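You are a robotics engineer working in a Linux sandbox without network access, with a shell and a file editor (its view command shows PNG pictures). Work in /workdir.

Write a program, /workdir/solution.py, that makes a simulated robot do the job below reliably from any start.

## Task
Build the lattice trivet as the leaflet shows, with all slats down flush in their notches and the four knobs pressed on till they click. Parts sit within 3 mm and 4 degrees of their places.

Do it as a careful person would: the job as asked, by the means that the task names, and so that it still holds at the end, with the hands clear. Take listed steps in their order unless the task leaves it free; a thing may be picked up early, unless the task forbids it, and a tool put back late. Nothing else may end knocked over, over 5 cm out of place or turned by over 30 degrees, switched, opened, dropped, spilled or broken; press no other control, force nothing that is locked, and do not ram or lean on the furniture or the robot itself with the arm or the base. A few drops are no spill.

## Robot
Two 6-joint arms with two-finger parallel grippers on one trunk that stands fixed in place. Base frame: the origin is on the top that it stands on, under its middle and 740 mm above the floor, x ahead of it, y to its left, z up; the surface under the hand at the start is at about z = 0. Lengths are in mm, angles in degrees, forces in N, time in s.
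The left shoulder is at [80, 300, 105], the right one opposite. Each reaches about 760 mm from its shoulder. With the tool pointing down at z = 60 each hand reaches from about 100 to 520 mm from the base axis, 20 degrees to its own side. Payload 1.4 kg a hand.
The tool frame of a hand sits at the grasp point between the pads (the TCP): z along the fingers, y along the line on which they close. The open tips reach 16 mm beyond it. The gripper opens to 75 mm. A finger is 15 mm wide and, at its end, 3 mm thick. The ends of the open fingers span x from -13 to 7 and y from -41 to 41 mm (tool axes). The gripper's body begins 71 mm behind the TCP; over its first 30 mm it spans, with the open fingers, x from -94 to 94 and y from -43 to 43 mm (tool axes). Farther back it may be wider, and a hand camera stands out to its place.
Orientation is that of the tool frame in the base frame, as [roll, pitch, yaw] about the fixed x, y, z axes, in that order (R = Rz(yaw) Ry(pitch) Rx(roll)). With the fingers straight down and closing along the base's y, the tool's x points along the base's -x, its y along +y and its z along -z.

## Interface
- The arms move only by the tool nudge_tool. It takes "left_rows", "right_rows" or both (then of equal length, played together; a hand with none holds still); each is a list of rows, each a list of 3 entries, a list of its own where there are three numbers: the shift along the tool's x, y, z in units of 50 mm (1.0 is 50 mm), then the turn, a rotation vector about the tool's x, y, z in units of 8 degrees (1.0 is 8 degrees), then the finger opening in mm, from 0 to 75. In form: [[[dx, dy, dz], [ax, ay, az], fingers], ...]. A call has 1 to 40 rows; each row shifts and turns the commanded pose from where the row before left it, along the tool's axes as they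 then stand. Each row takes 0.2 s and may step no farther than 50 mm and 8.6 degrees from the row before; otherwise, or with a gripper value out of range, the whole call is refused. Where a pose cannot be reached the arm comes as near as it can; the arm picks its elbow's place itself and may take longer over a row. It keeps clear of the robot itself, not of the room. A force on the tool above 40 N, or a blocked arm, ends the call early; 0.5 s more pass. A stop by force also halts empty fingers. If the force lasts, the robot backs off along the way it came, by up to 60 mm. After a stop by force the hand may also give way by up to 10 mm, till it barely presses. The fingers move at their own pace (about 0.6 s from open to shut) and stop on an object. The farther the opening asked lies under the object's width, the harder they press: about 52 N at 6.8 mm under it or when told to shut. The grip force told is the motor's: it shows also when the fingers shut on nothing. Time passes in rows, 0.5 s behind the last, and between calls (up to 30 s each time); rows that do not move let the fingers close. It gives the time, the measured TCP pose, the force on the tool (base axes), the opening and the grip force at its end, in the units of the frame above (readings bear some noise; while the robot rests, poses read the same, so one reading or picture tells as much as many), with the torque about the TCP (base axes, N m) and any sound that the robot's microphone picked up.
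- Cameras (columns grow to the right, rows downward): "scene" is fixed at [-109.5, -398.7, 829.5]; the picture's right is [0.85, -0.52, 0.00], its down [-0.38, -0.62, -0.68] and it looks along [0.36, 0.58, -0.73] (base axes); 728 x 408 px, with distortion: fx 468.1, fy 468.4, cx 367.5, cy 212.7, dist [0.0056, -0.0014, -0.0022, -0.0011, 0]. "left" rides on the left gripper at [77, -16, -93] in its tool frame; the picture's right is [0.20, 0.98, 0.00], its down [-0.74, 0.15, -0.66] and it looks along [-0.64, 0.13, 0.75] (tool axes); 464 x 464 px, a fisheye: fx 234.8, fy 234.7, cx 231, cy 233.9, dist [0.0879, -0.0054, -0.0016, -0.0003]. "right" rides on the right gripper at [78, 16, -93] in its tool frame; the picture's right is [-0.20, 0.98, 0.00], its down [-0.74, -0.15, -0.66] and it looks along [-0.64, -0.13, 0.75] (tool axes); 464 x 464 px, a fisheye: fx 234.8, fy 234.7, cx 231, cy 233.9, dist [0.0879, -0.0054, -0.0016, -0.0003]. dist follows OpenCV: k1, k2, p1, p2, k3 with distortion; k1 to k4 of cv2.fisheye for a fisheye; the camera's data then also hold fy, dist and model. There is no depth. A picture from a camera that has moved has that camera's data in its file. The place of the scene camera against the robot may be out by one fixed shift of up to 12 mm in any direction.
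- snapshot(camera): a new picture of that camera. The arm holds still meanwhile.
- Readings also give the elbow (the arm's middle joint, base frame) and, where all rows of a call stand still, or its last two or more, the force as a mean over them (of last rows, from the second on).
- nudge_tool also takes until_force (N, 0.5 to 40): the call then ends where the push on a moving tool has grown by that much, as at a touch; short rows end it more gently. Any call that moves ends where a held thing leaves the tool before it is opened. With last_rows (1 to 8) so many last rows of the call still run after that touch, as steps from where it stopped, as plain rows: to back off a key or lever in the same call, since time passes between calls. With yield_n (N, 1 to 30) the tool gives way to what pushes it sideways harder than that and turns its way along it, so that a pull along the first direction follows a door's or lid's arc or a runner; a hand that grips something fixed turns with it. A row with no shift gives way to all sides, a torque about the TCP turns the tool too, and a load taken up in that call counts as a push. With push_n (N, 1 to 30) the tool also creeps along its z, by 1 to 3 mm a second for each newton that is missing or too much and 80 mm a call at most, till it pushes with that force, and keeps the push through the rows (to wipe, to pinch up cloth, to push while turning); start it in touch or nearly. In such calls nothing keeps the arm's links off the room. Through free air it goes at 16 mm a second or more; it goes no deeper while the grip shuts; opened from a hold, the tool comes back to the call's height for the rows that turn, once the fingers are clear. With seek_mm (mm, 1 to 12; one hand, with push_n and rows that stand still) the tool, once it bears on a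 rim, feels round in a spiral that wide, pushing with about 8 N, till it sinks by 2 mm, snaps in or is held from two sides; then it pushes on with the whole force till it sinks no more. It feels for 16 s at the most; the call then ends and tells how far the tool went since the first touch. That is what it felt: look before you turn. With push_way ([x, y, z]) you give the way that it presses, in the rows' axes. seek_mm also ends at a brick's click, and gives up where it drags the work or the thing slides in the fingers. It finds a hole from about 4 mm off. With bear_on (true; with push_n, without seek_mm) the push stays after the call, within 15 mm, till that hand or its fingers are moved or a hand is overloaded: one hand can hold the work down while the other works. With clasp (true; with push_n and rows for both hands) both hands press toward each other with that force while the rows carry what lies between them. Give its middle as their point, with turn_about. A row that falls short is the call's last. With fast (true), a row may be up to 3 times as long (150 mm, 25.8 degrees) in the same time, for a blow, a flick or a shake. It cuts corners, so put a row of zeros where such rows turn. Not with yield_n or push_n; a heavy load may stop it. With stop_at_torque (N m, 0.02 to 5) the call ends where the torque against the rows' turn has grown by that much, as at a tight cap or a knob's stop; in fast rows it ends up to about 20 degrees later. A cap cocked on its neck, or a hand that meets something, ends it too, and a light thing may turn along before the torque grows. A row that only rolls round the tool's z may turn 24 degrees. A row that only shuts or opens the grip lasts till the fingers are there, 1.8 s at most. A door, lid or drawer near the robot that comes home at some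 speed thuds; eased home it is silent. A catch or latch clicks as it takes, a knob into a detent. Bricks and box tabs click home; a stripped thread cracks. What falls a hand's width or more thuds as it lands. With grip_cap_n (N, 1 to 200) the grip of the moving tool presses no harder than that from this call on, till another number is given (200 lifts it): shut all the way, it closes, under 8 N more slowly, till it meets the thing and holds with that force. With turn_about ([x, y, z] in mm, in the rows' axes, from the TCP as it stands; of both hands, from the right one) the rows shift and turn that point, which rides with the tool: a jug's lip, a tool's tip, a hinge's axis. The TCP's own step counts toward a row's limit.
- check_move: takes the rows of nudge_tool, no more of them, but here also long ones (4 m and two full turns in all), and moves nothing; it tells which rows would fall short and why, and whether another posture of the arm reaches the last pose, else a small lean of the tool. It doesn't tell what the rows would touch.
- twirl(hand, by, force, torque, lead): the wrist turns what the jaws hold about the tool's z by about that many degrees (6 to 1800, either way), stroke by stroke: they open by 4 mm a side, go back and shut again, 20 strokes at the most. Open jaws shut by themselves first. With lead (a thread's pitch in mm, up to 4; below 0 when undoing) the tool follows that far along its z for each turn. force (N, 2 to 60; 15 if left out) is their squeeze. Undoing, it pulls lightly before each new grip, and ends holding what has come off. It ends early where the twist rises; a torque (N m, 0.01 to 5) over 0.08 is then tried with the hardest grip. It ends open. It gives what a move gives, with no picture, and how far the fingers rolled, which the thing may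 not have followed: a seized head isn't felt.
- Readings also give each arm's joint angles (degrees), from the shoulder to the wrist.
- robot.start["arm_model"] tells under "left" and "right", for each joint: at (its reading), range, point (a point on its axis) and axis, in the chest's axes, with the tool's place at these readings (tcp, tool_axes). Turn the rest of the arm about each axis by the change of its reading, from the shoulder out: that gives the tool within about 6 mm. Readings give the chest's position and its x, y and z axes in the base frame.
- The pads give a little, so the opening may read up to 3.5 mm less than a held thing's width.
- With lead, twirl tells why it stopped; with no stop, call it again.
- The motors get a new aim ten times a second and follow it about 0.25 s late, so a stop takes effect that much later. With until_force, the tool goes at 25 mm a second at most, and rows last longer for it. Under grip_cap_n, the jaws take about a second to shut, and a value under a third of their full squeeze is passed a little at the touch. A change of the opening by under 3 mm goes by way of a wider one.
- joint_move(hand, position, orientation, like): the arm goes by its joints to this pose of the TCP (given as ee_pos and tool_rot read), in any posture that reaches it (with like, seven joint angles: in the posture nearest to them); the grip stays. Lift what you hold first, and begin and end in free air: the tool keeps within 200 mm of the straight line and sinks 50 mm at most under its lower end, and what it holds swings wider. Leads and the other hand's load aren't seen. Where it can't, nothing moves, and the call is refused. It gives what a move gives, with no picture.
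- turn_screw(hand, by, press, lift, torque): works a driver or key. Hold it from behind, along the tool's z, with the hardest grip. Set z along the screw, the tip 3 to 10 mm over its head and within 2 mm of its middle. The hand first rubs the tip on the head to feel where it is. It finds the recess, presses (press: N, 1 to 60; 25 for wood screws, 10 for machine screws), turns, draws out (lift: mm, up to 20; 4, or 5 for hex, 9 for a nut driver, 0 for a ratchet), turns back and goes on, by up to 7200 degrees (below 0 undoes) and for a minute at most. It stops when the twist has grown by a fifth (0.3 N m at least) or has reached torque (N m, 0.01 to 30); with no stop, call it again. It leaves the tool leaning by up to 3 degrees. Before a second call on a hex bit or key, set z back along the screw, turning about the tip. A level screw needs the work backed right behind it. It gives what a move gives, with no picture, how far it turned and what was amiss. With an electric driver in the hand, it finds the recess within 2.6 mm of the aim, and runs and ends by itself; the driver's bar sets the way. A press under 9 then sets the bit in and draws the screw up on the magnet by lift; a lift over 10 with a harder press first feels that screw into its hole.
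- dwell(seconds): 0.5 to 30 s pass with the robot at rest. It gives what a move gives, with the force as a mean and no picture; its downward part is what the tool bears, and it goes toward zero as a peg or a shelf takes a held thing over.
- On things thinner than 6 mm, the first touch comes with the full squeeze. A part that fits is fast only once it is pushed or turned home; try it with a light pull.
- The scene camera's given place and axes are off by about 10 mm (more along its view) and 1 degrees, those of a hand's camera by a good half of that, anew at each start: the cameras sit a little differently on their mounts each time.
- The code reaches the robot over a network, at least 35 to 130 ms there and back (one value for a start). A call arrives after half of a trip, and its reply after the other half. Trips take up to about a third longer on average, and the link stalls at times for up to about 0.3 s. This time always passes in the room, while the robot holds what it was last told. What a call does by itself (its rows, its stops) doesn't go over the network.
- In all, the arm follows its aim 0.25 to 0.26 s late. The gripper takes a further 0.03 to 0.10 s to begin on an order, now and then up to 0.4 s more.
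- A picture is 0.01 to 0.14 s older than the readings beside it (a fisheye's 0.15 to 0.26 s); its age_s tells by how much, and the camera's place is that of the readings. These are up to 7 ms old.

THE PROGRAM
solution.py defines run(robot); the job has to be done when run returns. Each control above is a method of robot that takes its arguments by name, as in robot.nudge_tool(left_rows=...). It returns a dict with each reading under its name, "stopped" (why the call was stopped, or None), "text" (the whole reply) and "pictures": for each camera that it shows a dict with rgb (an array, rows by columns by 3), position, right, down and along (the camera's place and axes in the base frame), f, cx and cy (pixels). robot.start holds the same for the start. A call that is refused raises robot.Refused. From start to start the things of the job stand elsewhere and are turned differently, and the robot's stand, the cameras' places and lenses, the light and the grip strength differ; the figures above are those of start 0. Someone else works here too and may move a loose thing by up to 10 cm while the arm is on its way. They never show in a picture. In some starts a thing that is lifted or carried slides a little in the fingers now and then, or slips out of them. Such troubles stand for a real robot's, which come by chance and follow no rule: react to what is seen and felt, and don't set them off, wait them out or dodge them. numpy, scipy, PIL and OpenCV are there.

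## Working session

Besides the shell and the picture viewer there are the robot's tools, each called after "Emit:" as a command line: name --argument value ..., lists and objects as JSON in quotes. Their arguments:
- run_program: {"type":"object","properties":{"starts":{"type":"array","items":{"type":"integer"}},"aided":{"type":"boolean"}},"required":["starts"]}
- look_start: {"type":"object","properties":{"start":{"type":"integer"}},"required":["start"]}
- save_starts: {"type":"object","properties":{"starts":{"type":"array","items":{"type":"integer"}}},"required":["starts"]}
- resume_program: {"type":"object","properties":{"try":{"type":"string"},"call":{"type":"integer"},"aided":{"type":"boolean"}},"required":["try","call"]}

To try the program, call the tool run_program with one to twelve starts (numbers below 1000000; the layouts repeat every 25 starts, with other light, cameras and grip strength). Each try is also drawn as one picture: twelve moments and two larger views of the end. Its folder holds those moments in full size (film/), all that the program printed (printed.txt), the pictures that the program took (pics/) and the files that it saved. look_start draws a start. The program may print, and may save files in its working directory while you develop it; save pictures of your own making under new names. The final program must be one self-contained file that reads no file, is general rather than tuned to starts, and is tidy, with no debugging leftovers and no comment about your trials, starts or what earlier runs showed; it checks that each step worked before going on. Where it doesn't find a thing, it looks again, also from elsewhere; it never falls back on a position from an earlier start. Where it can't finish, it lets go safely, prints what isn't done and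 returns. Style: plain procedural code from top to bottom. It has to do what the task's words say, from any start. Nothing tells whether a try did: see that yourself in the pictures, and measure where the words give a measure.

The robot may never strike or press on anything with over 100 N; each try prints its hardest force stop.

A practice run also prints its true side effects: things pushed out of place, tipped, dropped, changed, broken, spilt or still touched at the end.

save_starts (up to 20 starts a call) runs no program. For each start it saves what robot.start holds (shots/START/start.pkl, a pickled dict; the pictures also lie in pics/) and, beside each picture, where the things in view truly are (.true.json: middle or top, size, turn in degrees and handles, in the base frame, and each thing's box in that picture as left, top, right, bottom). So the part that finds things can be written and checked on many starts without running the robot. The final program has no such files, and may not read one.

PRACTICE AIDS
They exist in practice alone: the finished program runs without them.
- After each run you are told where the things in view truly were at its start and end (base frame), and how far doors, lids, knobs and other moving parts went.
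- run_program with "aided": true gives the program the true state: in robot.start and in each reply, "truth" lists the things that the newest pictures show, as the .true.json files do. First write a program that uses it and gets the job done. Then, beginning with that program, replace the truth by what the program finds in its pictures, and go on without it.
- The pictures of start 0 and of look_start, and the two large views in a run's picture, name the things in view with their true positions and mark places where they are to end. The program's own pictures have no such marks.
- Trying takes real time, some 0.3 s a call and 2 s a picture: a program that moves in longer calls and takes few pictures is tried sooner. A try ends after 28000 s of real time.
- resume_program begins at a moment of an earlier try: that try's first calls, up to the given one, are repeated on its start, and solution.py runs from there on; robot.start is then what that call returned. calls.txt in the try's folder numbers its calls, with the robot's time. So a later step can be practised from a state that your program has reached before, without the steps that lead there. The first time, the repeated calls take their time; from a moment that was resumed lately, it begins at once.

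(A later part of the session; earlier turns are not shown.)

```bash
cd /workdir; cat dev/p7_steps.py dev/p8_run.py
```

```text
# ---------------------------------------------------------------- looking round

def snapshot(arm):
    return make_view(arm['robot'].snapshot(camera=arm['name'])['pictures'][arm['name']], arm)


def without_load(view):
    """The view with the held part blanked out."""
    load, mask = view['arm']['load'], view['open'].copy()
    if load:
        half = LENGTH[load['kind']] / 2 + 2
        side = max(SLAT_WIDTH / 2, (half - 2) * (load['kind'] == 'knob')) + 1
        corners = grid(np.linspace(-half, half, 26), [-side, side], [-1, SLAT_HEIGHT + 2])
        pixels = project(view, apply(inv(view['arm']['camera']) @ load['pose'], corners)).round().astype(np.int32)
        for first in range(0, len(pixels) - 4, 4):
            cv2.fillConvexPoly(mask, cv2.convexHull(pixels[first:first + 8]), 0)
    return dict(view, open=mask, classes=view['classes'] * mask[..., None])


def look(cell, arm):
    """A new picture from a hand, which also brings the map and the list of parts up to date."""
    view = snapshot(arm)
    add_to_map(cell, without_load(view))
    list_parts(cell)
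    return view


def fold(cell, arm):
    if abs(arm['goal'] - FOLDED).max() > 8:
        travel(cell, arm, tool_pose(arm, FOLDED))


def tour(cell, arm):
    """Pictures from all round an arm's base, each time from other places."""
    stops = {'left': [(100, 0), (70, 0), (50, -80), (40, 0), (10, 0), (-20, 0), (-30, 80), (-45, 0), (-70, 0)],
             'right': [(10, 0), (33, 0), (50, -20), (68, 0), (62, 45)]}[arm['name']]
    fold(cell, other_arm(cell, arm))
    turn, farther, lean = [(0, 0, 0), (-14, 75, 14), (7, -40, 0)][arm['tours'] % 3]
    arm['tours'] += 1
    arm['opening'], views = 75, []
    for azimuth, roll in stops:
        T = polar_pose(arm, azimuth + turn, (260 if roll else 285) + farther, 150, roll, lean)
        q, spare = solve(arm, T)
        if spare > 0 and clearance(arm, q, 75, tall_boxes(cell, arm)).min() > 18:
            with suppress(Trouble):
                travel(cell, arm, T)
                views.append(snapshot(arm))
    return views


def survey(cell, arm):
    """Maps what is round an arm and learns how its joints err; the first time also where its camera sits."""
    views, leading = tour(cell, arm), arm is cell['left']
    if len(views) < 3:
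        raise Lost('the %s hand cannot look round' % arm['name'])
    if not arm['known']:
        camera, share = camera_on_hand(arm, views)
        if share < .6:
            raise Lost('the %s camera does not show its fingers' % arm['name'])
        arm['camera'] = camera
        for view in views:
            develop(view)
    if leading:
        redraw_map(cell, views, .001)
        find_frame(cell)
    frame = calibrate(cell, arm, views, 20 if leading else 6)
    if leading:
        cell['frame'], cell['leaflet'] = frame, find_leaflet(views)
    redraw_map(cell, views, .001 if leading else .03)
    arm['known'], cell['duds'] = True, []
    list_parts(cell)


def see_frame(cell, view):
    """The frame's pose as a view shows it."""
    outline, view = outline_of(trivet_shape(cell), spacing=3), without_load(view)
    changes = grid(*[np.arange(-9, 10, 1.5)] * 2, [-2, 2], [0], [0], np.arange(-3, 4))
    for moved in (False, True):
        if moved:
            add_to_map(cell, view)
            find_frame(cell)
        T, hits, share = locate(view, outline, inv(view['pose']) @ cell['frame'], changes, [4, 4, 3, 1, 1, 2])
        if hits > 100 and share > .45:
            T = view['pose'] @ T
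            cell['frame'] = level(*T[:2, 3], yaw_of(T))
            return T
    raise Lost('the frame is not where it was')


def see_load(view):
    """The held part's pose; also notes how it sits in the fingers, in which it may have slid."""
    arm = view['arm']
    load, knob = arm['load'], arm['load']['kind'] == 'knob'
    slides = grid(np.arange(-9, 10, 1.5), [0], np.arange(-9, 10, 1.5), [0], [0] if knob else np.arange(-8, 9, 2), [0])
    T, hits, share = locate(view, part_outline(load['kind']), inv(arm['camera']) @ between_pads(load['kind'], load['pose']),
                            slides, [1.5, .7, 1.5, .001, .001, .001] if knob else [2, .7, 2, .4, 1.5, .6])
    if hits < 15 or share < .35:
        raise Trouble('the part is not in the fingers as it should be')
    load['pose'] = arm['camera'] @ T
    return view['pose'] @ T


# ---------------------------------------------------------------- taking and putting down

def over(cell, T):
    """A part's pose lifted to the carrying height."""
    return raised(T, carry_height(cell) - T[2, 3])


def holding(arm, kind):
    return -4.5 < arm['width'] - (2 * KNOB_RADIUS if kind == 'knob' else SLAT_WIDTH) < 1.5


def rise(cell, arm):
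    """Straight up, till the fingertips or the load are at the carrying height."""
    T = tool_pose(arm, arm['goal'])
    low = (T @ (arm['load']['pose'] if arm['load'] else pose([0, 0, TIP + 4])))[2, 3]
    if low < carry_height(cell) - 5:
        move(arm, [raised(T, carry_height(cell) - low)], 10)


def take(cell, plan, view):
    """Closes in on the loose part under the hand and lifts it."""
    arm, kind = plan['arm'], plan['part']['kind']
    T = measure(view, kind, plan['pose'], 6)
    if T is None:
        cell['duds'].append(plan['pose'])
        list_parts(cell)
        raise Trouble('what looked like a %s part is none' % kind)
    move(arm, [raised(T, 26) @ plan['grip']])
    T = measure(snapshot(arm), kind, T, 3)
    if T is None:
        raise Trouble('the %s part has gone' % kind)
    pick_up(cell, plan, T)


def pick_up(cell, plan, T):
    arm, kind, grip = plan['arm'], plan['part']['kind'], plan['grip']
    move(arm, [raised(T, 22) @ grip, T @ grip], 6)
    before = arm['pose']
    set_fingers(arm, 0)
    if not holding(arm, kind):
        raise Trouble('the fingers closed to %.1f mm' % arm['width'])
    arm['load'] = {'kind': kind, 'pose': between_pads(kind, inv(before) @ T)}
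    cell['parts'] = [part for part in cell['parts'] if part is not plan['part']]
    paint(cell, kind, T, False)
    move(arm, [raised(T, 15) @ grip, over(cell, T) @ grip], 9)


def let_go(cell, arm):
    set_fingers(arm, GAPE[arm['load']['kind']] if arm['load'] else max(arm['width'] + 16, GAPE['long']))
    arm['load'] = None
    rise(cell, arm)


def put_down(cell, arm, place):
    """Lays the held part on the table, where the left hand can take it well for its place."""
    for _ in range(4):
        T = plan_put_down(cell, arm, arm['load'], place)
        if T is None:
            raise Trouble('there is no free spot on the table')
        grip = inv(arm['load']['pose'])
        if norm(gap(over(cell, T) @ grip, arm['pose'])[:3]) < 12:
            break
        travel(cell, arm, over(cell, T) @ grip, T @ grip)
        with suppress(Trouble):
            see_load(look(cell, arm))
    move(arm, [over(cell, T) @ grip, raised(T, 10) @ grip], 10)
    move(arm, [raised(T, -2.5) @ grip], 3, False)
    paint(cell, arm['load']['kind'], T, True)
    let_go(cell, arm)
    list_parts(cell)


def fetch(cell, kind, place):
    """Gets a part of this kind into the left hand, held so that it can go to its place."""
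    view = None
    for _ in range(12):
        plan = plan_fetch(cell, kind, place)
        arm = plan['arm']
        if not arm['known']:
            survey(cell, arm)
            continue
        fold(cell, other_arm(cell, arm))
        above = over(cell, plan['pose']) @ plan['grip']
        way = gap(above, arm['pose'])
        if view is None or view['arm'] is not arm or norm(way[:3]) > 25 or norm(way[3:]) > 20:
            arm['opening'] = GAPE[kind]
            travel(cell, arm, above, plan['pose'] @ plan['grip'])
            view = look(cell, arm)
            continue
        take(cell, plan, view)
        if plan['final']:
            return
        put_down(cell, arm, place)
        view = None
    raise Trouble('no %s part could be taken' % kind)


# ---------------------------------------------------------------- fitting

ALONG_SLACK = {'long': 4, 'pale': 1.5, 'red': 1.5, 'knob': 1}


def see_both(cell, place):
    """The held part's place in the frame, and how far off that the part is, in the place's axes."""
    view = snapshot(cell['left'])
    held = see_load(view)
    target = see_frame(cell, view) @ place
    return target, gap(inv(target) @ held)


def at_ends(kind, miss):
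    """How far a part is off its place at the worse of its ends: across and upwards."""
    lever = np.radians(LENGTH[kind] / 2) * (kind != 'knob')
    return abs(miss[1]) + lever * abs(miss[5]), miss[2] + lever * abs(miss[4])


def bring(arm, target, shifts, pace=3):
    """Moves the held part through these shifts from its place, where it may touch."""
    return move(arm, target @ pose(shifts) @ inv(arm['load']['pose']), pace, False)


def height_over(arm, target):
    return (inv(target) @ arm['pose'] @ arm['load']['pose'])[2, 3]


def carry_over(cell, place):
    """Carries the held part to over its place, and gives that place turned as suits the hand."""
    arm = cell['left']
    grip = inv(arm['load']['pose'])
    (cost,), (T,) = holds(cell, arm, arm['load']['kind'], cell['frame'] @ place, grip[None], low_boxes(cell, [], 1, False))
    if cost == np.inf:
        raise Trouble('the part cannot reach its place as it is held')
    travel(cell, arm, over(cell, T) @ grip, T @ grip)
    anchor(arm)
    return inv(cell['frame']) @ T


def line_up(cell, place, rim):
    """Holds the part a little over the rim of its place till it is in line with it."""
    arm = cell['left']
    kind = arm['load']['kind']
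    for tries in range(10):
        target, miss = see_both(cell, place)
        slack = .7 + .08 * tries
        if rim + 1.5 < miss[2] < rim + 9 and at_ends(kind, miss)[0] < slack and abs(miss[0]) < slack * ALONG_SLACK[kind]:
            return target
        if norm(miss[:2]) > 20:
            raise Trouble('the frame has been moved')
        run_up(arm, target @ pose([0, 0, rim + 5]) @ inv(arm['load']['pose']))
    raise Trouble('the %s part cannot be lined up' % kind)


def slide_into_line(cell, place, target, miss):
    """Slides a long slat along its notches till its ends are even with the frame, so that the short ones will fit."""
    aim = 0
    for tries in range(8):
        if abs(miss[0]) < .5 + .05 * tries:
            return
        aim -= .5 * miss[0] * (tries > 0)
        bring(cell['left'], target, [[aim - 7, 0, 4], [aim, 0, .5]], 2.2)
        target, miss = see_both(cell, place)


def fit_slat(cell, place):
    """Lowers the held slat into its notches, deep enough to be let go."""
    arm = cell['left']
    kind = arm['load']['kind']
    for _ in range(4):
        target = line_up(cell, place, SLAT_HEIGHT)
        bring(arm, target, [[0, 0, SLAT_HEIGHT - 8]])
        if height_over(arm, target) < SLAT_HEIGHT - 3.5:
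            bring(arm, target, [[0, 0, -3]])
        target, miss = see_both(cell, place)
        if 4 < at_ends(kind, miss)[1] < SLAT_HEIGHT - 5:
            bring(arm, target, [[-3, 0, 5], [3, 0, 3], [-2, 0, 0], [0, 0, -4]], 1.5)
            target, miss = see_both(cell, place)
            if at_ends(kind, miss)[1] > 4:
                bring(arm, target, [[0, 0, miss[2]]])
        if at_ends(kind, miss)[1] < SLAT_HEIGHT - 5:
            if kind == 'long':
                slide_into_line(cell, place, target, miss)
            return
        move(arm, [raised(arm['pose'], SLAT_HEIGHT + 9 - 2 * miss[2] + at_ends(kind, miss)[1])], 5, False)
    raise Trouble('the %s slat does not go into its notches' % kind)


def fit_knob(cell, place):
    """Sets the held knob on its pin and presses it till it clicks."""
    arm = cell['left']
    for _ in range(4):
        target = line_up(cell, place, PIN_HEIGHT)
        bring(arm, target, [[0, 0, 0]], 2)
        if height_over(arm, target) < PIN_HEIGHT - 2.5:
            reply = bring(arm, target, [[0, 0, -24], [0, 0, -25], [0, 0, -1]])
            if 'click' in reply['text'] or height_over(arm, target) < 1:
                return
        bring(arm, target, [[0, 0, PIN_HEIGHT + 7]])
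    raise Trouble('the knob does not go onto its pin')


def see_placed(cell, view, kind, place):
    """The pose of the part that sits at a place and how far it is off that, or None if none sits there."""
    target = see_frame(cell, view) @ place
    if kind == 'knob':
        outline, spread = ball_outline, [.3, .3, 2, .001, .001, .001]
        changes = grid([0], [0], np.arange(0, 9), [0], [0], [0])
    else:
        outline, spread = part_outline(kind, placed(trivet_shape(cell), inv(place).round())), [2, .3, 1, .3, .5, .15]
        changes = grid(np.arange(-4, 5), [0], np.arange(0, 15, 2), [0], np.arange(-4, 5), [0])
    T, _, share = locate(view, outline, inv(view['pose']) @ target, changes, spread)
    if share < .4 or colour_share(view, kind, T)[0] < .2:
        return None
    return view['pose'] @ T, gap(inv(target) @ view['pose'] @ T)


def inspect(cell, kind, place):
    """Whether a part that was let go sits right at its place. One that sits badly is taken out again."""
    arm, T = cell['left'], cell['frame'] @ place
    grips, costs = final_grips(cell, kind, place)
    if norm(gap(arm['pose'], T)[:2]) > 60:
        plan = best_grip(cell, arm, {'kind': kind, 'pose': T}, grips, costs)
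        arm['opening'] = GAPE[kind]
        travel(cell, arm, over(cell, plan['pose']) @ plan['grip'])
    seen = see_placed(cell, snapshot(arm), kind, place)
    if seen is None:
        return False
    T, miss = seen
    if at_ends(kind, miss)[1] < 2.5 and (kind != 'long' or abs(miss[0]) < 1):
        return True
    plan = best_grip(cell, arm, {'kind': kind, 'pose': T}, grips, costs)
    arm['opening'] = GAPE[kind]
    travel(cell, arm, over(cell, plan['pose']) @ plan['grip'])
    pick_up(cell, plan, plan['pose'])
    return False
# ---------------------------------------------------------------- the job

JOBS = ([('long', level(0, y, 0, SEAT_HEIGHT)) for y in LONG_SLOTS]
        + [('pale', level(x, 0, 90, SEAT_HEIGHT)) for x in SHORT_SLOTS[::2]]
        + [('red', level(x, 0, 90, SEAT_HEIGHT)) for x in SHORT_SLOTS[1::2]]
        + [('knob', level(x, y, 0, RAIL_HEIGHT)) for x, y in PINS])
ATTEMPTS = 10


def set_up(robot):
    """Finds the leaflet in the first pictures and draws both hands away from it."""
    cell = {'left': make_arm(robot, 'left'), 'right': make_arm(robot, 'right'), 'frame': None, 'parts': [], 'built': [],
            'duds': [], 'map': np.zeros(MAP.shape[:2] + (len(COLOURS),), np.float32), 'weight': np.zeros(MAP.shape[:2] + (1,))}
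    cell['leaflet'] = find_leaflet([make_view(picture, cell.get(name)) for name, picture in robot.start['pictures'].items()])
    for arm in (cell['right'], cell['left']):
        tcp = arm['pose'][:3, 3]
        azimuth = bearing(arm, tcp)
        drawn_in = polar_pose(arm, azimuth, min(distance(arm, tcp), 260), max(tcp[2], 150), wrap(yaw_of(arm['pose']) + 180 - azimuth))
        with suppress(Trouble):
            follow(arm, swing(arm, arm['goal'], solve(arm, drawn_in)[0]))
    return cell


def free_hands(cell, place):
    """Lifts the hands clear and lays down what they hold."""
    for arm in (cell['left'], cell['right']):
        if arm['load'] and not holding(arm, arm['load']['kind']):
            arm['load'] = None
        if arm['load']:
            rise(cell, arm)
            put_down(cell, arm, place)
        elif arm['opening'] == 0 or arm['pose'][2, 3] < 100:
            let_go(cell, arm)
            look(cell, arm)


def build(cell, kind, place):
    """Brings one part to its place and checks it there. Tells whether that worked."""
    arm, released, trouble = cell['left'], False, None
    for _ in range(ATTEMPTS):
        try:
            if trouble:
                free_hands(cell, place)
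            if isinstance(trouble, Lost) or not arm['known']:
                survey(cell, arm)
                if not released and kind not in [part['kind'] for part in cell['parts']]:
                    survey(cell, cell['right'])
            trouble = None
            if not released:
                if not arm['load']:
                    fetch(cell, kind, place)
                (fit_knob if kind == 'knob' else fit_slat)(cell, carry_over(cell, place))
                released = True
                let_go(cell, arm)
            if inspect(cell, kind, place):
                cell['built'].append((kind, place))
                return True
            released = False
        except Trouble as error:
            trouble, released = error, released and not arm['load']
            print('%s part: %s' % (kind, trouble))
    return False


def run(robot):
    cell = set_up(robot)
    for kind, place in JOBS:
        if not build(cell, kind, place):
            break
    with suppress(Trouble):
        free_hands(cell, place)
    with suppress(Trouble):
        fold(cell, cell['left'])
    left = [kind for kind, _ in JOBS[len(cell['built']):]]
    print('Not done: ' + ', '.join('%d %s' % (left.count(kind), kind) for kind in COUNT if kind in left) if left else 'The trivet is built.')
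```

```bash
cd /workdir; cat dev/dbg.py dev/x_all.py dev/rl.py dev/show.py dev/zoom.py dev/env.py dev/ed.py dev/build.py
```

```text
# ================================================================ practice only
import pickle, traceback, time, copy, builtins
np.set_printoptions(precision=2, suppress=True, linewidth=200)
LOG, DBG = [], {'clock': 0, 'n': 0, 'calls': 0, 'cell': None, 'pics': 0}
TXT = open('log.txt', 'w')


def print(*a):
    builtins.print('%4.0f c%d' % (DBG['clock'], DBG['calls']), *a, file=TXT, flush=True)


def note(tag, **kw):
    LOG.append((tag, copy.deepcopy(kw)))


def save_log():
    pickle.dump(LOG, open('log.pkl', 'wb'))


def slim(view):
    return {k: view[k] for k in ('pose', 'dist', 'model', 'f', 'fy', 'cx', 'cy', 'opening', 'id', 'read q') if k in view}


def state(cell):
    return {k: ({a: b for a, b in v.items() if a != 'robot'} if k in ('left', 'right') else v) for k, v in cell.items() if k not in ('map', 'weight')}


class Spy:
    def __init__(self, robot):
        self.robot, self.start, self.Refused = robot, robot.start, robot.Refused

    def __getattr__(self, name):
        def call(**kw):
            DBG['calls'] += 1
            if DBG['clock'] > DBG.get('limit', 1500): raise RuntimeError('time is up')
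            r = getattr(self.robot, name)(**kw)
            DBG['clock'] = r.get('clock', DBG['clock'])
            DBG['last'] = r
            if name == 'snapshot':
                p = r['pictures'][kw['camera']]
                p['id'] = DBG['pics'] = DBG['calls']
                cv2.imwrite('v%04d.png' % p['id'], p['rgb'][..., ::-1])
                if r.get('truth'): note('truth', id=p['id'], things=r['truth'])
            if name == 'check_move' and 'short' in r['text']: print('   check:', r['text'][-200:])
            keys = set(r) - DBG.setdefault('keys', set(self.start))
            if keys: print('   KEYS', {k: str(r[k])[:80] for k in keys}); DBG['keys'] |= keys
            if r.get('stopped'): print('   STOP', r['stopped'])
            extra = [l for l in r['text'].split('\n') if any(w in l.lower() for w in ('sound', 'click', 'thud', 'heard', 'short', 'left the', 'seek', 'sank', 'slip', 'microphone'))]
            if extra and name != 'check_move': print('   TEXT', extra)
            return r
        return call


def traced(name, after):
    f = globals().get(name)
    if f is None: return

    def g(*a, **k):
        t = time.process_time()
        try:
            r = f(*a, **k)
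        except Trouble as e:
            print(name, 'TROUBLE', e)
            raise
        DBG['cpu'] = time.process_time() - t
        after(r, *a, **k)
        return r
    globals()[name] = g


def place_text(T):
    return '(%.0f,%.0f,%.0f)' % (*T[:2, 3], yaw_of(T))


def grip_text(g):
    return 'x%d/l%d' % (round((g @ [-2.5, 0, 9, 1])[0]), round(gap(inv(DOWN) @ g)[4]))


def _follow(r, arm, path, free=True):
    print('   move', len(path), 'z%.0f' % tool_pose(arm, arm['goal'])[2, 3], 'miss', gap(arm['pose'], tool_pose(arm, arm['goal'])), 'F', r[arm['name'] + '_contact_force'], 'w', arm['width'])
    note('move', id=DBG['calls'], arm=arm['name'], path=np.array(path), q=arm['q'], lag=arm['lag'], free=free)


def _fit(r, view, outline, T, spread, reaches=None):
    if 'id' in view:
        pts = outline(inv(r[0])[:3, 3])[0]
        note('fit', view=slim(view), T0=T, T=r[0], hits=r[1], share=r[2], pts=pts.astype(np.float16))
        print('      fit v%d n%d hits %d share %.2f' % (view['id'], len(pts), r[1], r[2]), gap(inv(T) @ r[0]))


def _state(r, cell, *a, **k):
    DBG['cell'] = cell
    note('state', id=DBG['calls'], cell=state(cell), map=(cell['map'] * 255).astype(np.uint8) if DBG.get('maps') else None)


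def _list(r, cell):
    DBG['cell'] = cell
    print('   parts', ' '.join('%s%s%.2f' % (p['kind'][0], place_text(p['pose']), p['match']) for p in cell['parts']), 'cpu %.1f' % DBG['cpu'])
    im = (cell['map'] @ np.array([[60, 90, 60], [255, 255, 255], [0, 255, 255], [0, 128, 255], [255, 0, 0], [0, 0, 255]], np.float32)).astype(np.uint8)
    for p in cell['parts']:
        a, b = [tuple(int(v) for v in np.round((x[:2] - MAP[0, 0, :2]) / CELL)[::-1]) for x in p['spine'][[0, -1]]]
        cv2.line(im, a, b, (255, 0, 255), 1)
    cv2.imwrite('m%04d.png' % DBG['calls'], im[::-1, ::-1])


traced('follow', _follow)
traced('fit_outline', _fit)
traced('list_parts', _list)
traced('survey', lambda r, cell, arm: (print('KNOWN', arm['name'], arm['errors'], 'cam', gap(arm['camera'], arm['given camera']), 'frame', place_text(cell['frame']), 'leaflet', place_text(cell['leaflet']), 'cpu %.1f' % DBG['cpu']), _state(r, cell)))
traced('plan_fetch', lambda p, cell, kind, place: print('PLAN', kind, p['arm']['name'], place_text(p['pose']), grip_text(p['grip']), 'cost %.0f' % p['cost'], p['final'], 'cpu %.1f' % DBG['cpu']))
traced('take', lambda *a: None)
traced('pick_up', lambda r, cell, plan, T: (print('TAKEN', plan['part']['kind'], plan['arm']['width'], gap(plan['arm']['load']['pose'], inv(plan['grip']))), _state(r, cell)))
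traced('colour_share', lambda r, view, kind, T: print('      colour', kind, '%.2f seen %.2f' % r))
traced('see_both', lambda r, cell, place: (print('  MISS', r[1], 'frame', place_text(cell['frame']), 'load', gap(inv(cell['left']['load']['pose']), DOWN)), _state(r, cell)))
traced('see_placed', lambda r, cell, view, kind, place: (print('PLACED', kind, r and r[1]), _state(r, cell)))
traced('height_over', lambda r, arm, target: print('  HEIGHT %.1f' % r))
traced('put_down', lambda r, cell, arm, place: print('PUT'))
traced('build', lambda r, cell, kind, place: (print('BUILT' if r else 'FAILED', kind), _state(r, cell), save_log()))
traced('travel', lambda *a, **k: None)
_run = run


def run(robot):
    note('start', s=robot.start)
    try:
        (main if 'main' in globals() else _run)(Spy(robot))
    except Exception:
        print(traceback.format_exc())
    finally:
        print('END cpu %.0f' % time.process_time())
        save_log()
DBG['limit'], ATTEMPTS = 880, 3
_plain_knob = fit_knob


def raw(arm, rows, **kw):
    r = arm['robot'].nudge_tool(left_rows=rows, **kw)
    take_reading(arm, r)
    print('   RAW', kw, r['text'].replace('\n', ' | '))
    return r


def fit_knob(cell, place):
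    arm = cell['left']
    DBG['knobs'] = DBG.get('knobs', 0) + 1
    for _ in range(3):
        target = line_up(cell, place, PIN_HEIGHT)
        bring(arm, target, [[0, 0, 0]], 2)
        h = height_over(arm, target)
        target, miss = see_both(cell, place)
        if DBG['knobs'] % 4 == 3:
            way = list(arm['pose'][:3, :3].T @ [0, 0, -1])
            raw(arm, [[[0, 0, 0], [0, 0, 0], 0]] * 3, push_n=25, seek_mm=3, push_way=way)
            see_both(cell, place)
            arm['opening'] = GAPE['knob']
            raw(arm, [[[0, 0, 0], [0, 0, 0], 38]] * 3)
            raw(arm, [[list(-np.array(way) * .2), [0, 0, 0], 38]] * 5)
            arm['goal'] = arm['q']
            anchor(arm)
            return
        if h < PIN_HEIGHT - 2 or _ == 1:
            for depth in (8, 16, 24, 32):
                reply = bring(arm, target, [[0, 0, -depth]], 3)
                h = height_over(arm, target)
                if 'click' in reply['text']:
                    print('   CLICK', reply['text'].replace('\n', ' | '))
                    break
            bring(arm, target, [[0, 0, h - 1]])
            see_both(cell, place)
            if 'click' in reply['text'] or h < 1:
                return
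        bring(arm, target, [[0, 0, PIN_HEIGHT + 7]])
    raise Trouble('the knob does not go onto its pin')


def main(robot):
    cell = set_up(robot)
    first = tuple(robot.start['left_ee_pos']) in KNOBS_FIRST
    for kind, place in (JOBS[9:] + JOBS[:9] if first else JOBS):
        build(cell, kind, place)
    with suppress(Trouble):
        free_hands(cell, place)
    with suppress(Trouble):
        fold(cell, cell['left'])


KNOBS_FIRST = [(188.3, 629.8, 111.6), (158.5, 539.2, 124.6), (398.0, 294.0, 129.3), (397.3, 294.4, 126.4)]
# load a run's views
exec(open('dev/env.py').read())
class Run:
    def __init__(s,d):
        s.d='runs/'+d; s.LOG=pickle.load(open(s.d+'/log.pkl','rb'))
        s.states=[e for t,e in s.LOG if t=='state']; s.fits={}
        for t,e in s.LOG:
            if t=='fit': s.fits.setdefault(e['view']['id'],[]).append(e)
    def cell(s,i):
        c=[e for e in s.states if e['id']<=i]; return (c[-1] if c else s.states[0])['cell']
    def view(s,i,name='left'):
        v=dict(s.fits[i][0]['view']); v['rgb']=cv2.imread(s.d+'/v%04d.png'%i)[...,::-1].copy(); v['arm']=a=s.cell(i)[v.get('name',name)]
        v['open']=open_pixels(v,a['camera'],v['opening']); v['classes'],v['bright']=colour_classes(v); return v
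# show.py RUN id id ... : overlays of the fits
exec(open('dev/env.py').read())
d=sys.argv[1]; LOG=pickle.load(open('runs/%s/log.pkl'%d,'rb')); ims=[]
sc=2 if len(sys.argv)<=6 else 1
for i in map(int,sys.argv[2:]):
    rgb=cv2.imread('runs/%s/v%04d.png'%(d,i))[...,::-1]; im=draw({'rgb':rgb},[],sc); k=0
    for tag,e in LOG:
        if tag=='fit' and e['view']['id']==i:
            im=draw(None,project(e['view'],apply(e['T'],e['pts'].astype(float)))[::2 if sc==1 else 1],sc,[(0,255,255),(255,255,0),(255,0,255),(0,255,0),(0,0,255)][k%5],im); k+=1
    ims.append(im)
mont(ims,2 if sc==2 else 4,'dev/a.png',1,sys.argv[2:])
# zoom.py HALF SCALE RUN:id[:fit] ... crops round the fitted thing
exec(open('dev/rl.py').read())
h,sc=int(sys.argv[1]),int(sys.argv[2]); ims=[]; runs={}
for a in sys.argv[3:]:
    d,i,*k=a.split(':'); i=int(i); d=d if '_' in d else glob.glob('runs/0*_start'+d)[-1][5:] if '/' not in d else d; R=runs.setdefault(d,None) or Run(d); runs[d]=R
    es=[e for e in R.fits[i] if len(e['pts'])<100] or R.fits[i]; e=es[int(k[0]) if k else 0]
    rgb=cv2.imread(R.d+'/v%04d.png'%i)[...,::-1]; uv=project(e['view'],apply(e['T'],e['pts'].astype(float))); c=uv.mean(0).astype(int).clip(h,463-h)
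    ims.append(draw({'rgb':rgb},uv,sc)[(c[1]-h)*sc:(c[1]+h)*sc,(c[0]-h)*sc:(c[0]+h)*sc])
mont(ims,max(1,1900//(2*h*sc)),'dev/a.png',1,[a.split('start')[-1] for a in sys.argv[3:]])
import sys,glob,json,pickle,time; sys.path.insert(0,'dev')
for f in sorted(glob.glob('dev/p[0-9]_*.py')): exec(compile(open(f).read(),f,'exec'),globals())
from mont import mont
np.set_printoptions(precision=2, suppress=True, linewidth=200)
def draw(view,uv,scale=2,col=(0,255,255),im=None):
    if im is None: im=cv2.resize(np.ascontiguousarray(view['rgb'][...,::-1]).astype(np.uint8),None,fx=scale,fy=scale,interpolation=cv2.INTER_CUBIC)
    for u,v in np.reshape(uv,(-1,2)):
        x,y=int(round((u+.5)*scale-.5)),int(round((v+.5)*scale-.5))
        if 0<=x<im.shape[1] and 0<=y<im.shape[0]: im[y,x]=col; im[y,min(x+1,im.shape[1]-1)]=col
    return im
def truth(n):
    th={}
    for k in (n%25,n%25+25):
        for f in glob.glob('shots/%d/pics/*.true.json'%k):
            for t in json.load(open(f))['things']: th[(t['name'],tuple(t['centre']))]=t
    for d in glob.glob('runs/011_start*'):
        if int(d.split('start')[1])%25==n%25:
            for tag,e in pickle.load(open(d+'/log.pkl','rb'))[:9]:
                for t in (e.get('truth') or []): th[(t['name'],tuple(t['centre']))]=t
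    return list(th.values())
def sub(f,*pairs):
    p='/workdir/dev/'+f; s=open(p).read()
    for a,b in pairs:
        assert s.count(a)>=1,(f,a); s=s.replace(a,b)
    open(p,'w').write(s)
def between(f,a,b,new):
    p='/workdir/dev/'+f; s=open(p).read(); i=s.index(a); j=s.index(b,i) if b else len(s)
    open(p,'w').write(s[:i]+new+s[j:])
import sys,glob
parts=[open(f).read().strip('\n') for f in sorted(glob.glob('dev/p[0-9]_*.py'))]
if len(sys.argv)>1:
    parts+=[open('dev/dbg.py').read()]+[open('dev/'+f).read() for f in sys.argv[1:]]
open('solution.py','w').write('\n\n\n'.join(parts)+'\n')
```

```bash
cd /workdir; cat dev/t27.py; cat dev/fake.py | head -220; ls runs/ | tail -20; cat start0/pics/*.true.json 2>/dev/null | head -60
```

```text
# camera_on_hand on the real tours
exec(open('dev/env.py').read())
class Rb: pass
for d in sorted(glob.glob('runs/014_start*')+glob.glob('runs/013_start*')):
    LOG=pickle.load(open(d+'/log.pkl','rb')); rb=Rb(); rb.start=LOG[0][1]['s']; arm=make_arm(rb,'left')
    old=[e for t,e in LOG if t=='state'][0]['cell']['left']['camera']
    fs=sorted(glob.glob(d+'/v00[0-2]*.png'))[:9]; views=[dict(rb.start['pictures']['left'],rgb=cv2.imread(f)[...,::-1]) for f in fs]
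    t=time.time(); C,s=camera_on_hand(arm,views); print(d,len(fs),'%.2f'%s,gap(C,arm['given camera']),'vs old',gap(C,old),'%.1fs'%(time.time()-t))
for d in sorted(glob.glob('runs/011_start*')):
    LOG=pickle.load(open(d+'/log.pkl','rb')); st=[e for t,e in LOG if t=='start']
    rb=Rb(); rb.start=st[0]['s'] if st and 's' in st[0] else pickle.load(open('shots/%d/start.pkl'%(int(d.split('start')[1])%25),'rb'))
    for name in('left','right'):
        arm=make_arm(rb,name); views=[e['pic'] for t,e in LOG if t=='pic' and e['arm']==name]
        if len(views)<3: continue
        C,s=camera_on_hand(arm,views); print(d,name,len(views),'%.2f'%s,gap(C,arm['given camera']))
# offline stand-in: python3 dev/fake.py LAYOUT [seed] [faults: m(ove) s(lide) d(rop) f(rame)]
import sys,os,pickle,glob,time,json
n=int(sys.argv[1]); seed=int(sys.argv[2]) if len(sys.argv)>2 else 0; faults=sys.argv[3] if len(sys.argv)>3 else ''
src=''.join(open(f).read()+'\n' for f in sorted(glob.glob('/workdir/dev/p[0-9]_*.py')))+open('/workdir/dev/dbg.py').read()
for x in sys.argv[4:]: src+=open('/workdir/dev/'+x).read()
d='/tmp/fake/%d_%d%s'%(n,seed,faults); os.system('rm -rf '+d); os.makedirs(d); os.chdir(d); open('s.py','w').write(src)
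exec(compile(src,d+'/s.py','exec'),globals())
rg=np.random.default_rng(seed*100+n)
LAY=pickle.load(open('/workdir/dev/lay.pkl','rb'))[n]
G=np.array([-.15,-.44]); BR={'table':140,'knob':200,'pale':175,'frame':85,'long':48,'red':45}
RGB={k:BR[k]*np.exp([G[0]+c[0],0,G[1]+c[1]]) for k,c in COLOURS.items()}
LIGHT=np.array([.35,.2,.9])
class Robot:
    class Refused(Exception): pass
    def __init__(s):
        s.start=pickle.load(open('/workdir/shots/%d/start.pkl'%n,'rb')); s.clock=0; s.pics=0
        s.arms={k:make_arm(s,k) for k in('left','right')}
        for k,a in s.arms.items():
            a['errors']=rg.normal(0,[.3,.4,.4,.6,1.8,1.8,.2,.3,.3]); a['camera']=a['given camera']@pose(rg.normal([0,0,9],2.5),rg.normal(0,.3,3)); a['held']=None; a['sound']=''
            p=s.start['pictures'][k]; v,u=np.indices((464,464)); x,y=(u-p['cx'])/p['f'],(v-p['cy'])/p['fy']; r=np.hypot(x,y)+1e-9
            th=np.linspace(0,1.7,400); th=np.interp(r,th*np.polyval([*p['dist'][3::-1],1],th**2),th)
            a['rays']=np.stack([np.sin(th)*x/r,np.sin(th)*y/r,np.cos(th)],-1).astype(np.float32); a['tp']=s.true(a,a['read q'])
        s.frame=LAY['frame']; s.parts=[dict(kind=p['kind'],pose=p['pose'].copy(),inside=False) for p in LAY['parts']]; s.todo={f:rg.integers(0,13) for f in faults}; s.picks=0
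    def true(s,a,q): return tool_pose(a,q+joint_errors(a,q))
    def reply(s,stopped=None):
        r={'stopped':stopped,'clock':s.clock,'text':'ok'}
        for k,a in s.arms.items():
            T=tool_pose(a,a['read q']); r['text']+=a['sound']; a['sound']=''
            r.update({k+'_ee_pos':list(T[:3,3].round(1)),k+'_tool_rot':list(Rotation.from_matrix(T[:3,:3]).as_euler('xyz',degrees=True).round(1)),k+'_grip_width':a['width'],k+'_contact_force':[0,0,round(a.get('F',0),1)]})
        return r
    def check_move(s,**k): return {'text':'fine'}
    def joint_move(s,hand,position,orientation,like):
        s.arms[hand]['aim']=pose(position,np.degrees(Rotation.from_euler('xyz',orientation,degrees=True).as_rotvec())); s.clock+=.9; return s.reply()
    def place_of(s,p,T):
        best=None
        for kind,pl in JOBS:
            if kind!=p['kind']: continue
            for h in (np.eye(4),HALF_TURN):
                t=s.frame@pl@h; m=gap(inv(t)@T)
                if kind=='knob': m[3:]=0
                if best is None or norm(m[:2])+abs(m[5])<norm(best[1][:2])+abs(best[1][5]): best=t,m
        return best
    def support(s,p,T):
        t,m=s.place_of(p,T); k=p['kind']; rim=8 if k=='knob' else 20
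        loc=apply(inv(s.frame)@T,grid(np.linspace(-.5,.5,21)*LENGTH[k],[0],[0]))
        if not((abs(loc[:,0])<128)&(abs(loc[:,1])<103)).any(): p['inside']=False; return T,max(0,-T[2,3])
        if m[2]>rim: p['inside']=False; return T,0
        if not p['inside']:
            p['inside']=(norm(m[:2])<1.3) if k=='knob' else (at_ends(k,m)[0]<1.5 and abs(m[0])<10)
            if not p['inside']: return T,rim-m[2]
        floor=0
        if k in('pale','red'):
            off=max([abs(s.place_of(o,o['pose'])[1][0]) for o in s.parts if o['kind']=='long' and o['inside']]+[0])
            if (abs(m[0])>1.7 and p.get('z',20)>9) or off>1.5: floor=10
        p['z']=max(m[2],floor)
        if k=='knob': return pose([*(t[:2,3]-T[:2,3]),0])@T,max(0,-m[2])
        return t@pose([m[0] if k=='long' or p['z']>9 else np.clip(m[0],-.5,.5),np.clip(m[1],-.3,.3),m[2]],[m[3],m[4],np.clip(m[5],-.05,.05)]),max(0,floor-m[2])
    def row(s,a,row):
        if norm(row[0])>1.001 or norm(row[1])>8.6/8: raise s.Refused('row too long %s'%row)
        a['aim']=a['aim']@pose(np.array(row[0])*50,np.array(row[1])*8); cmd,sp=solve(a,a['aim'])
        if sp<-3: print('FAKE out of reach',sp)
        q=a.get('free',a['read q']); band=np.array([.55,.7,.7,.8,.9,.8]); e=cmd-q; moving=abs(e)>band+.12
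        a['free']=q=np.where(moving,cmd-np.sign(e)*(band+rg.normal(0,.09,6)),q); T=s.true(a,q); a['F']=0; p=a['held']
        if p:
            P,up=s.support(p,T@a['rel']); p['pose']=raised(P,up); T=p['pose']@inv(a['rel']); a['F']=up*1.1; q=motor_angles(a,solve(a,T)[0])
            if p['kind']=='knob' and p['inside'] and a['F']>14 and not p.get('click') and s.place_of(p,p['pose'])[1][2]<1: p['click']=True; a['sound']=' a click'
        a['read q']=q; a['tp']=T; s.clock+=.2
        if p and p['pose'][2,3]>35 and rg.random()<.08:
            if s.todo.get('s',99)<s.picks: del s.todo['s']; a['rel']=pose([rg.normal(0,3),0,rg.normal(2,2)],[0,rg.normal(0,3)*(p['kind']!='knob'),0])@a['rel']; print('FAKE slide')
            if s.todo.get('d',99)<s.picks: del s.todo['d']; print('FAKE drop'); s.drop(a); a['width']=0; return 'the held thing left the tool'
        if not p and row[2]>0:
            near=min(s.parts,key=lambda o:norm(o['pose'][:3,3]-T[:3,3]))
            if s.todo.get('m',99)<=s.picks and T[2,3]<100 and norm(near['pose'][:3,3]-T[:3,3])<110 and not near['inside']:
                for _ in range(200):
                    P=pose([*rg.uniform(-70,70,2),0])@near['pose']; sp=lambda k,P:apply(P,grid(np.linspace(-.5,.5,21)*LENGTH[k],[0],[0]))
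                    if all(norm(sp(near['kind'],P)[:,None]-sp(o['kind'],o['pose']),axis=2).min()>25 for o in s.parts if o is not near) and s.support(dict(near),P)[1]==0 and apply(inv(LAY['leaflet']),sp(near['kind'],P))[:,0].max()<-15 and distance(s.arms['left'],sp(near['kind'],P)).min()>120: near['pose']=P; print('FAKE moved',near['kind']); del s.todo['m']; break
        if p and s.todo.get('f',99)<s.picks and 150<norm(T[:2,3]-s.frame[:2,3])<220:
            M=pose([*rg.uniform(-35,5,2),0]); s.frame=M@s.frame; del s.todo['f']; print('FAKE frame moved',M[:2,3])
            for o in s.parts:
                if o['inside']: o['pose']=M@o['pose']
        if p and row[2]>a['width']+1: s.drop(a)
        if not a['held']:
            for o in s.parts:
                w=22 if o['kind']=='knob' else 12; pad=apply(inv(o['pose'])@T,[[0,0,10]])[0]
                if row[2]<w<a['width'] and abs(pad[0])<LENGTH[o['kind']]/2-3 and 0<pad[2]<24 and abs(pad[1])<(a['width']-w)/2:
                    a['held']=o; a['rel']=between_pads(o['kind'],inv(T)@o['pose']); a['width']=w-.7; s.picks+=1; print('FAKE gripped at',pad); break
            else: a['width']=row[2]
        pts=apply(T,hand_points(a,a['width']))
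        if pts[:,2].min()<-2: print('FAKE hand in table',pts[:,2].min())
        if a['F']>40: return 'force'
    def drop(s,a):
        p=a['held']; a['held']=None; t,m=s.place_of(p,p['pose'])
        if p['inside'] and m[2]<19:
            P,up=s.support(p,t@pose([m[0],m[1],0])); p['pose']=raised(P,up)
        else:
            P=level(*p['pose'][:2,3],yaw_of(p['pose'])); print('FAKE released at height',p['pose'][2,3]); p['pose']=raised(P,28*(s.support(dict(p),P)[1]>0)); p['inside']=False
    def nudge_tool(s,left_rows=None,right_rows=None):
        a=s.arms['left' if left_rows else 'right']; s.clock+=.6; assert len(left_rows or right_rows)<=40; json.dumps(left_rows or right_rows)
        for row in left_rows or right_rows:
            why=s.row(a,row)
            if why: a['aim']=tool_pose(a,a['read q']); return s.reply(why)
        return s.reply()
    def snapshot(s,camera):
        a=s.arms[camera]; pic=dict(s.start['pictures'][camera]); C=a['tp']@a['camera']; view=dict(pic,pose=C); s.pics+=1
        D=a['rays']@C[:3,:3].T.astype(np.float32); eye=C[:3,3]; depth=np.where(D[...,2]<-.01,-eye[2]/np.minimum(D[...,2],-.01),1e5); im=np.where((depth<1100)[...,None],RGB['table'],[70,70,80]).astype(np.float32); isheld=np.zeros(depth.shape,bool)
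        def window(T,lo,hi):
            px=pixels_of(view,apply(T,grid(*[np.linspace(lo[i],hi[i],2+int((hi[i]-lo[i])/25)) for i in range(3)]))); u0,v0=np.clip(px.min(0)-3,0,464).astype(int); u1,v1=np.clip(px.max(0)+4,0,464).astype(int); return np.s_[v0:v1,u0:u1]
        def put(w,t,hit,N,col,held):
            hit=hit&(t<depth[w])&(t>0); depth[w][hit]=t[hit]; im[w][hit]=col*(.55+.45*np.clip(N[hit]@LIGHT,-.3,1))[:,None]; isheld[w][hit]=held
        def boxes(T,bs,col,held=False):
            e=apply(inv(T),[eye])[0].astype(np.float32)
            for lo,hi in np.float32(bs):
                w=window(T,lo,hi); d=D[w]@T[:3,:3].astype(np.float32)+1e-9
                if d.size==0: continue
                A,B=(lo-e)/d,(hi-e)/d; en=np.minimum(A,B); ex=np.maximum(A,B); t=np.maximum(np.maximum(en[...,0],en[...,1]),en[...,2])
                put(w,t,t<np.minimum(np.minimum(ex[...,0],ex[...,1]),ex[...,2]),(-np.sign(d)*(en==t[...,None]))@T[:3,:3].T,col,held)
        boxes(s.frame,FRAME['boxes'],RGB['frame']); boxes(LAY['leaflet']@SHEET,[[[0,-210,0],[2,210,297]]],RGB['knob']*1.2)
        for p in s.parts:
            if p['kind']!='knob': boxes(p['pose'],SHAPES[p['kind']]['boxes'],RGB[p['kind']],p is a['held']); continue
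            w=window(p['pose'],[-11,-11,0],[11,11,22]); c=apply(p['pose'],[[0,0,11]])[0]-eye; b=D[w]@c; disc=b*b-c@c+121; t=b-np.sqrt(disc.clip(0))
            put(w,t,disc>0,(D[w]*t[...,None]-c)/11*.5+[0,0,.5],RGB['knob'],p is a['held'])
        im2=im.copy()
        for side in(-1,1):
            f,b=finger_lines(a['width'],side); m=np.zeros((464*4,464*4),np.uint8)
            for i in range(5):
                c=np.vstack([f[i:i+2],b[i:i+2],f[i:i+2]*[1,0,1]+[0,side*a['width']/2,0]])
                cv2.fillPoly(m,[cv2.convexHull(np.round((project(view,apply(inv(a['camera']),c))+.5)*4-.5).astype(np.int32))],255)
            m=cv2.resize(m,(464,464),interpolation=cv2.INTER_AREA)[...,None]/255; im2=im2*(1-m)+m*25
        im2[isheld]=im[isheld]; pic['rgb']=np.clip(blurred(im2,.7)+rg.normal(0,1.5,im.shape),0,255).astype(np.uint8); s.clock+=.15
        return {'pictures':{camera:pic},'text':'','stopped':None}
R=Robot(); t=time.time()
def _true_err(kind,T,view):
    a=R.arms[view['arm']['name']]; Tt=a['tp']@a['camera']@inv(view['pose'])@T
    c=[gap(inv(p['pose']@h)@Tt) for p in R.parts if p['kind']==kind for h in (np.eye(4),HALF_TURN)]
    m=min(c,key=lambda m:norm(m)); return m*([1]*3+[kind!='knob']*3)
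traced('measure',lambda r,view,kind,*a: r is not None and print('  TRUE measure',_true_err(kind,r,view)))
traced('see_load',lambda r,view: print('  TRUE load',_true_err(view['arm']['load']['kind'],r,view)))
traced('see_placed',lambda r,cell,view,kind,place: r is not None and print('  TRUE placed',_true_err(kind,r[0],view)))
traced('survey',lambda r,cell,arm: print('  TRUE errors',R.arms[arm['name']]['errors'],'camera err',gap(arm['camera'],R.arms[arm['name']]['camera']),'frame err',gap(cell['frame'],R.frame)))
if os.environ.get('JOBS'): JOBS_ALL=JOBS; _run=lambda robot:[build(c,*j) for c in [set_up(robot)] for j in eval(os.environ['JOBS'])]
run(R)
ok=[p['inside'] and norm(R.place_of(p,p['pose'])[1][:3])<2 for p in R.parts]
builtins.print('layout',n,faults,'done %d/13'%sum(ok),'clock %.0f pics %d cpu %.0f'%(R.clock,R.pics,time.time()-t),'|',os.popen("grep -h 'FAKE [hosdmf]\\|part: \\|Error' log.txt | cut -c1-90 | head -8 | tr '\\n' ';'").read())
013_start0
013_start5
014_start0
014_start22
014_start5
015_start0
015_start1
015_start10
015_start13
015_start2
015_start20
015_start21
015_start23
015_start3
015_start5
015_start7
015_start8
f0
f1
f5
```

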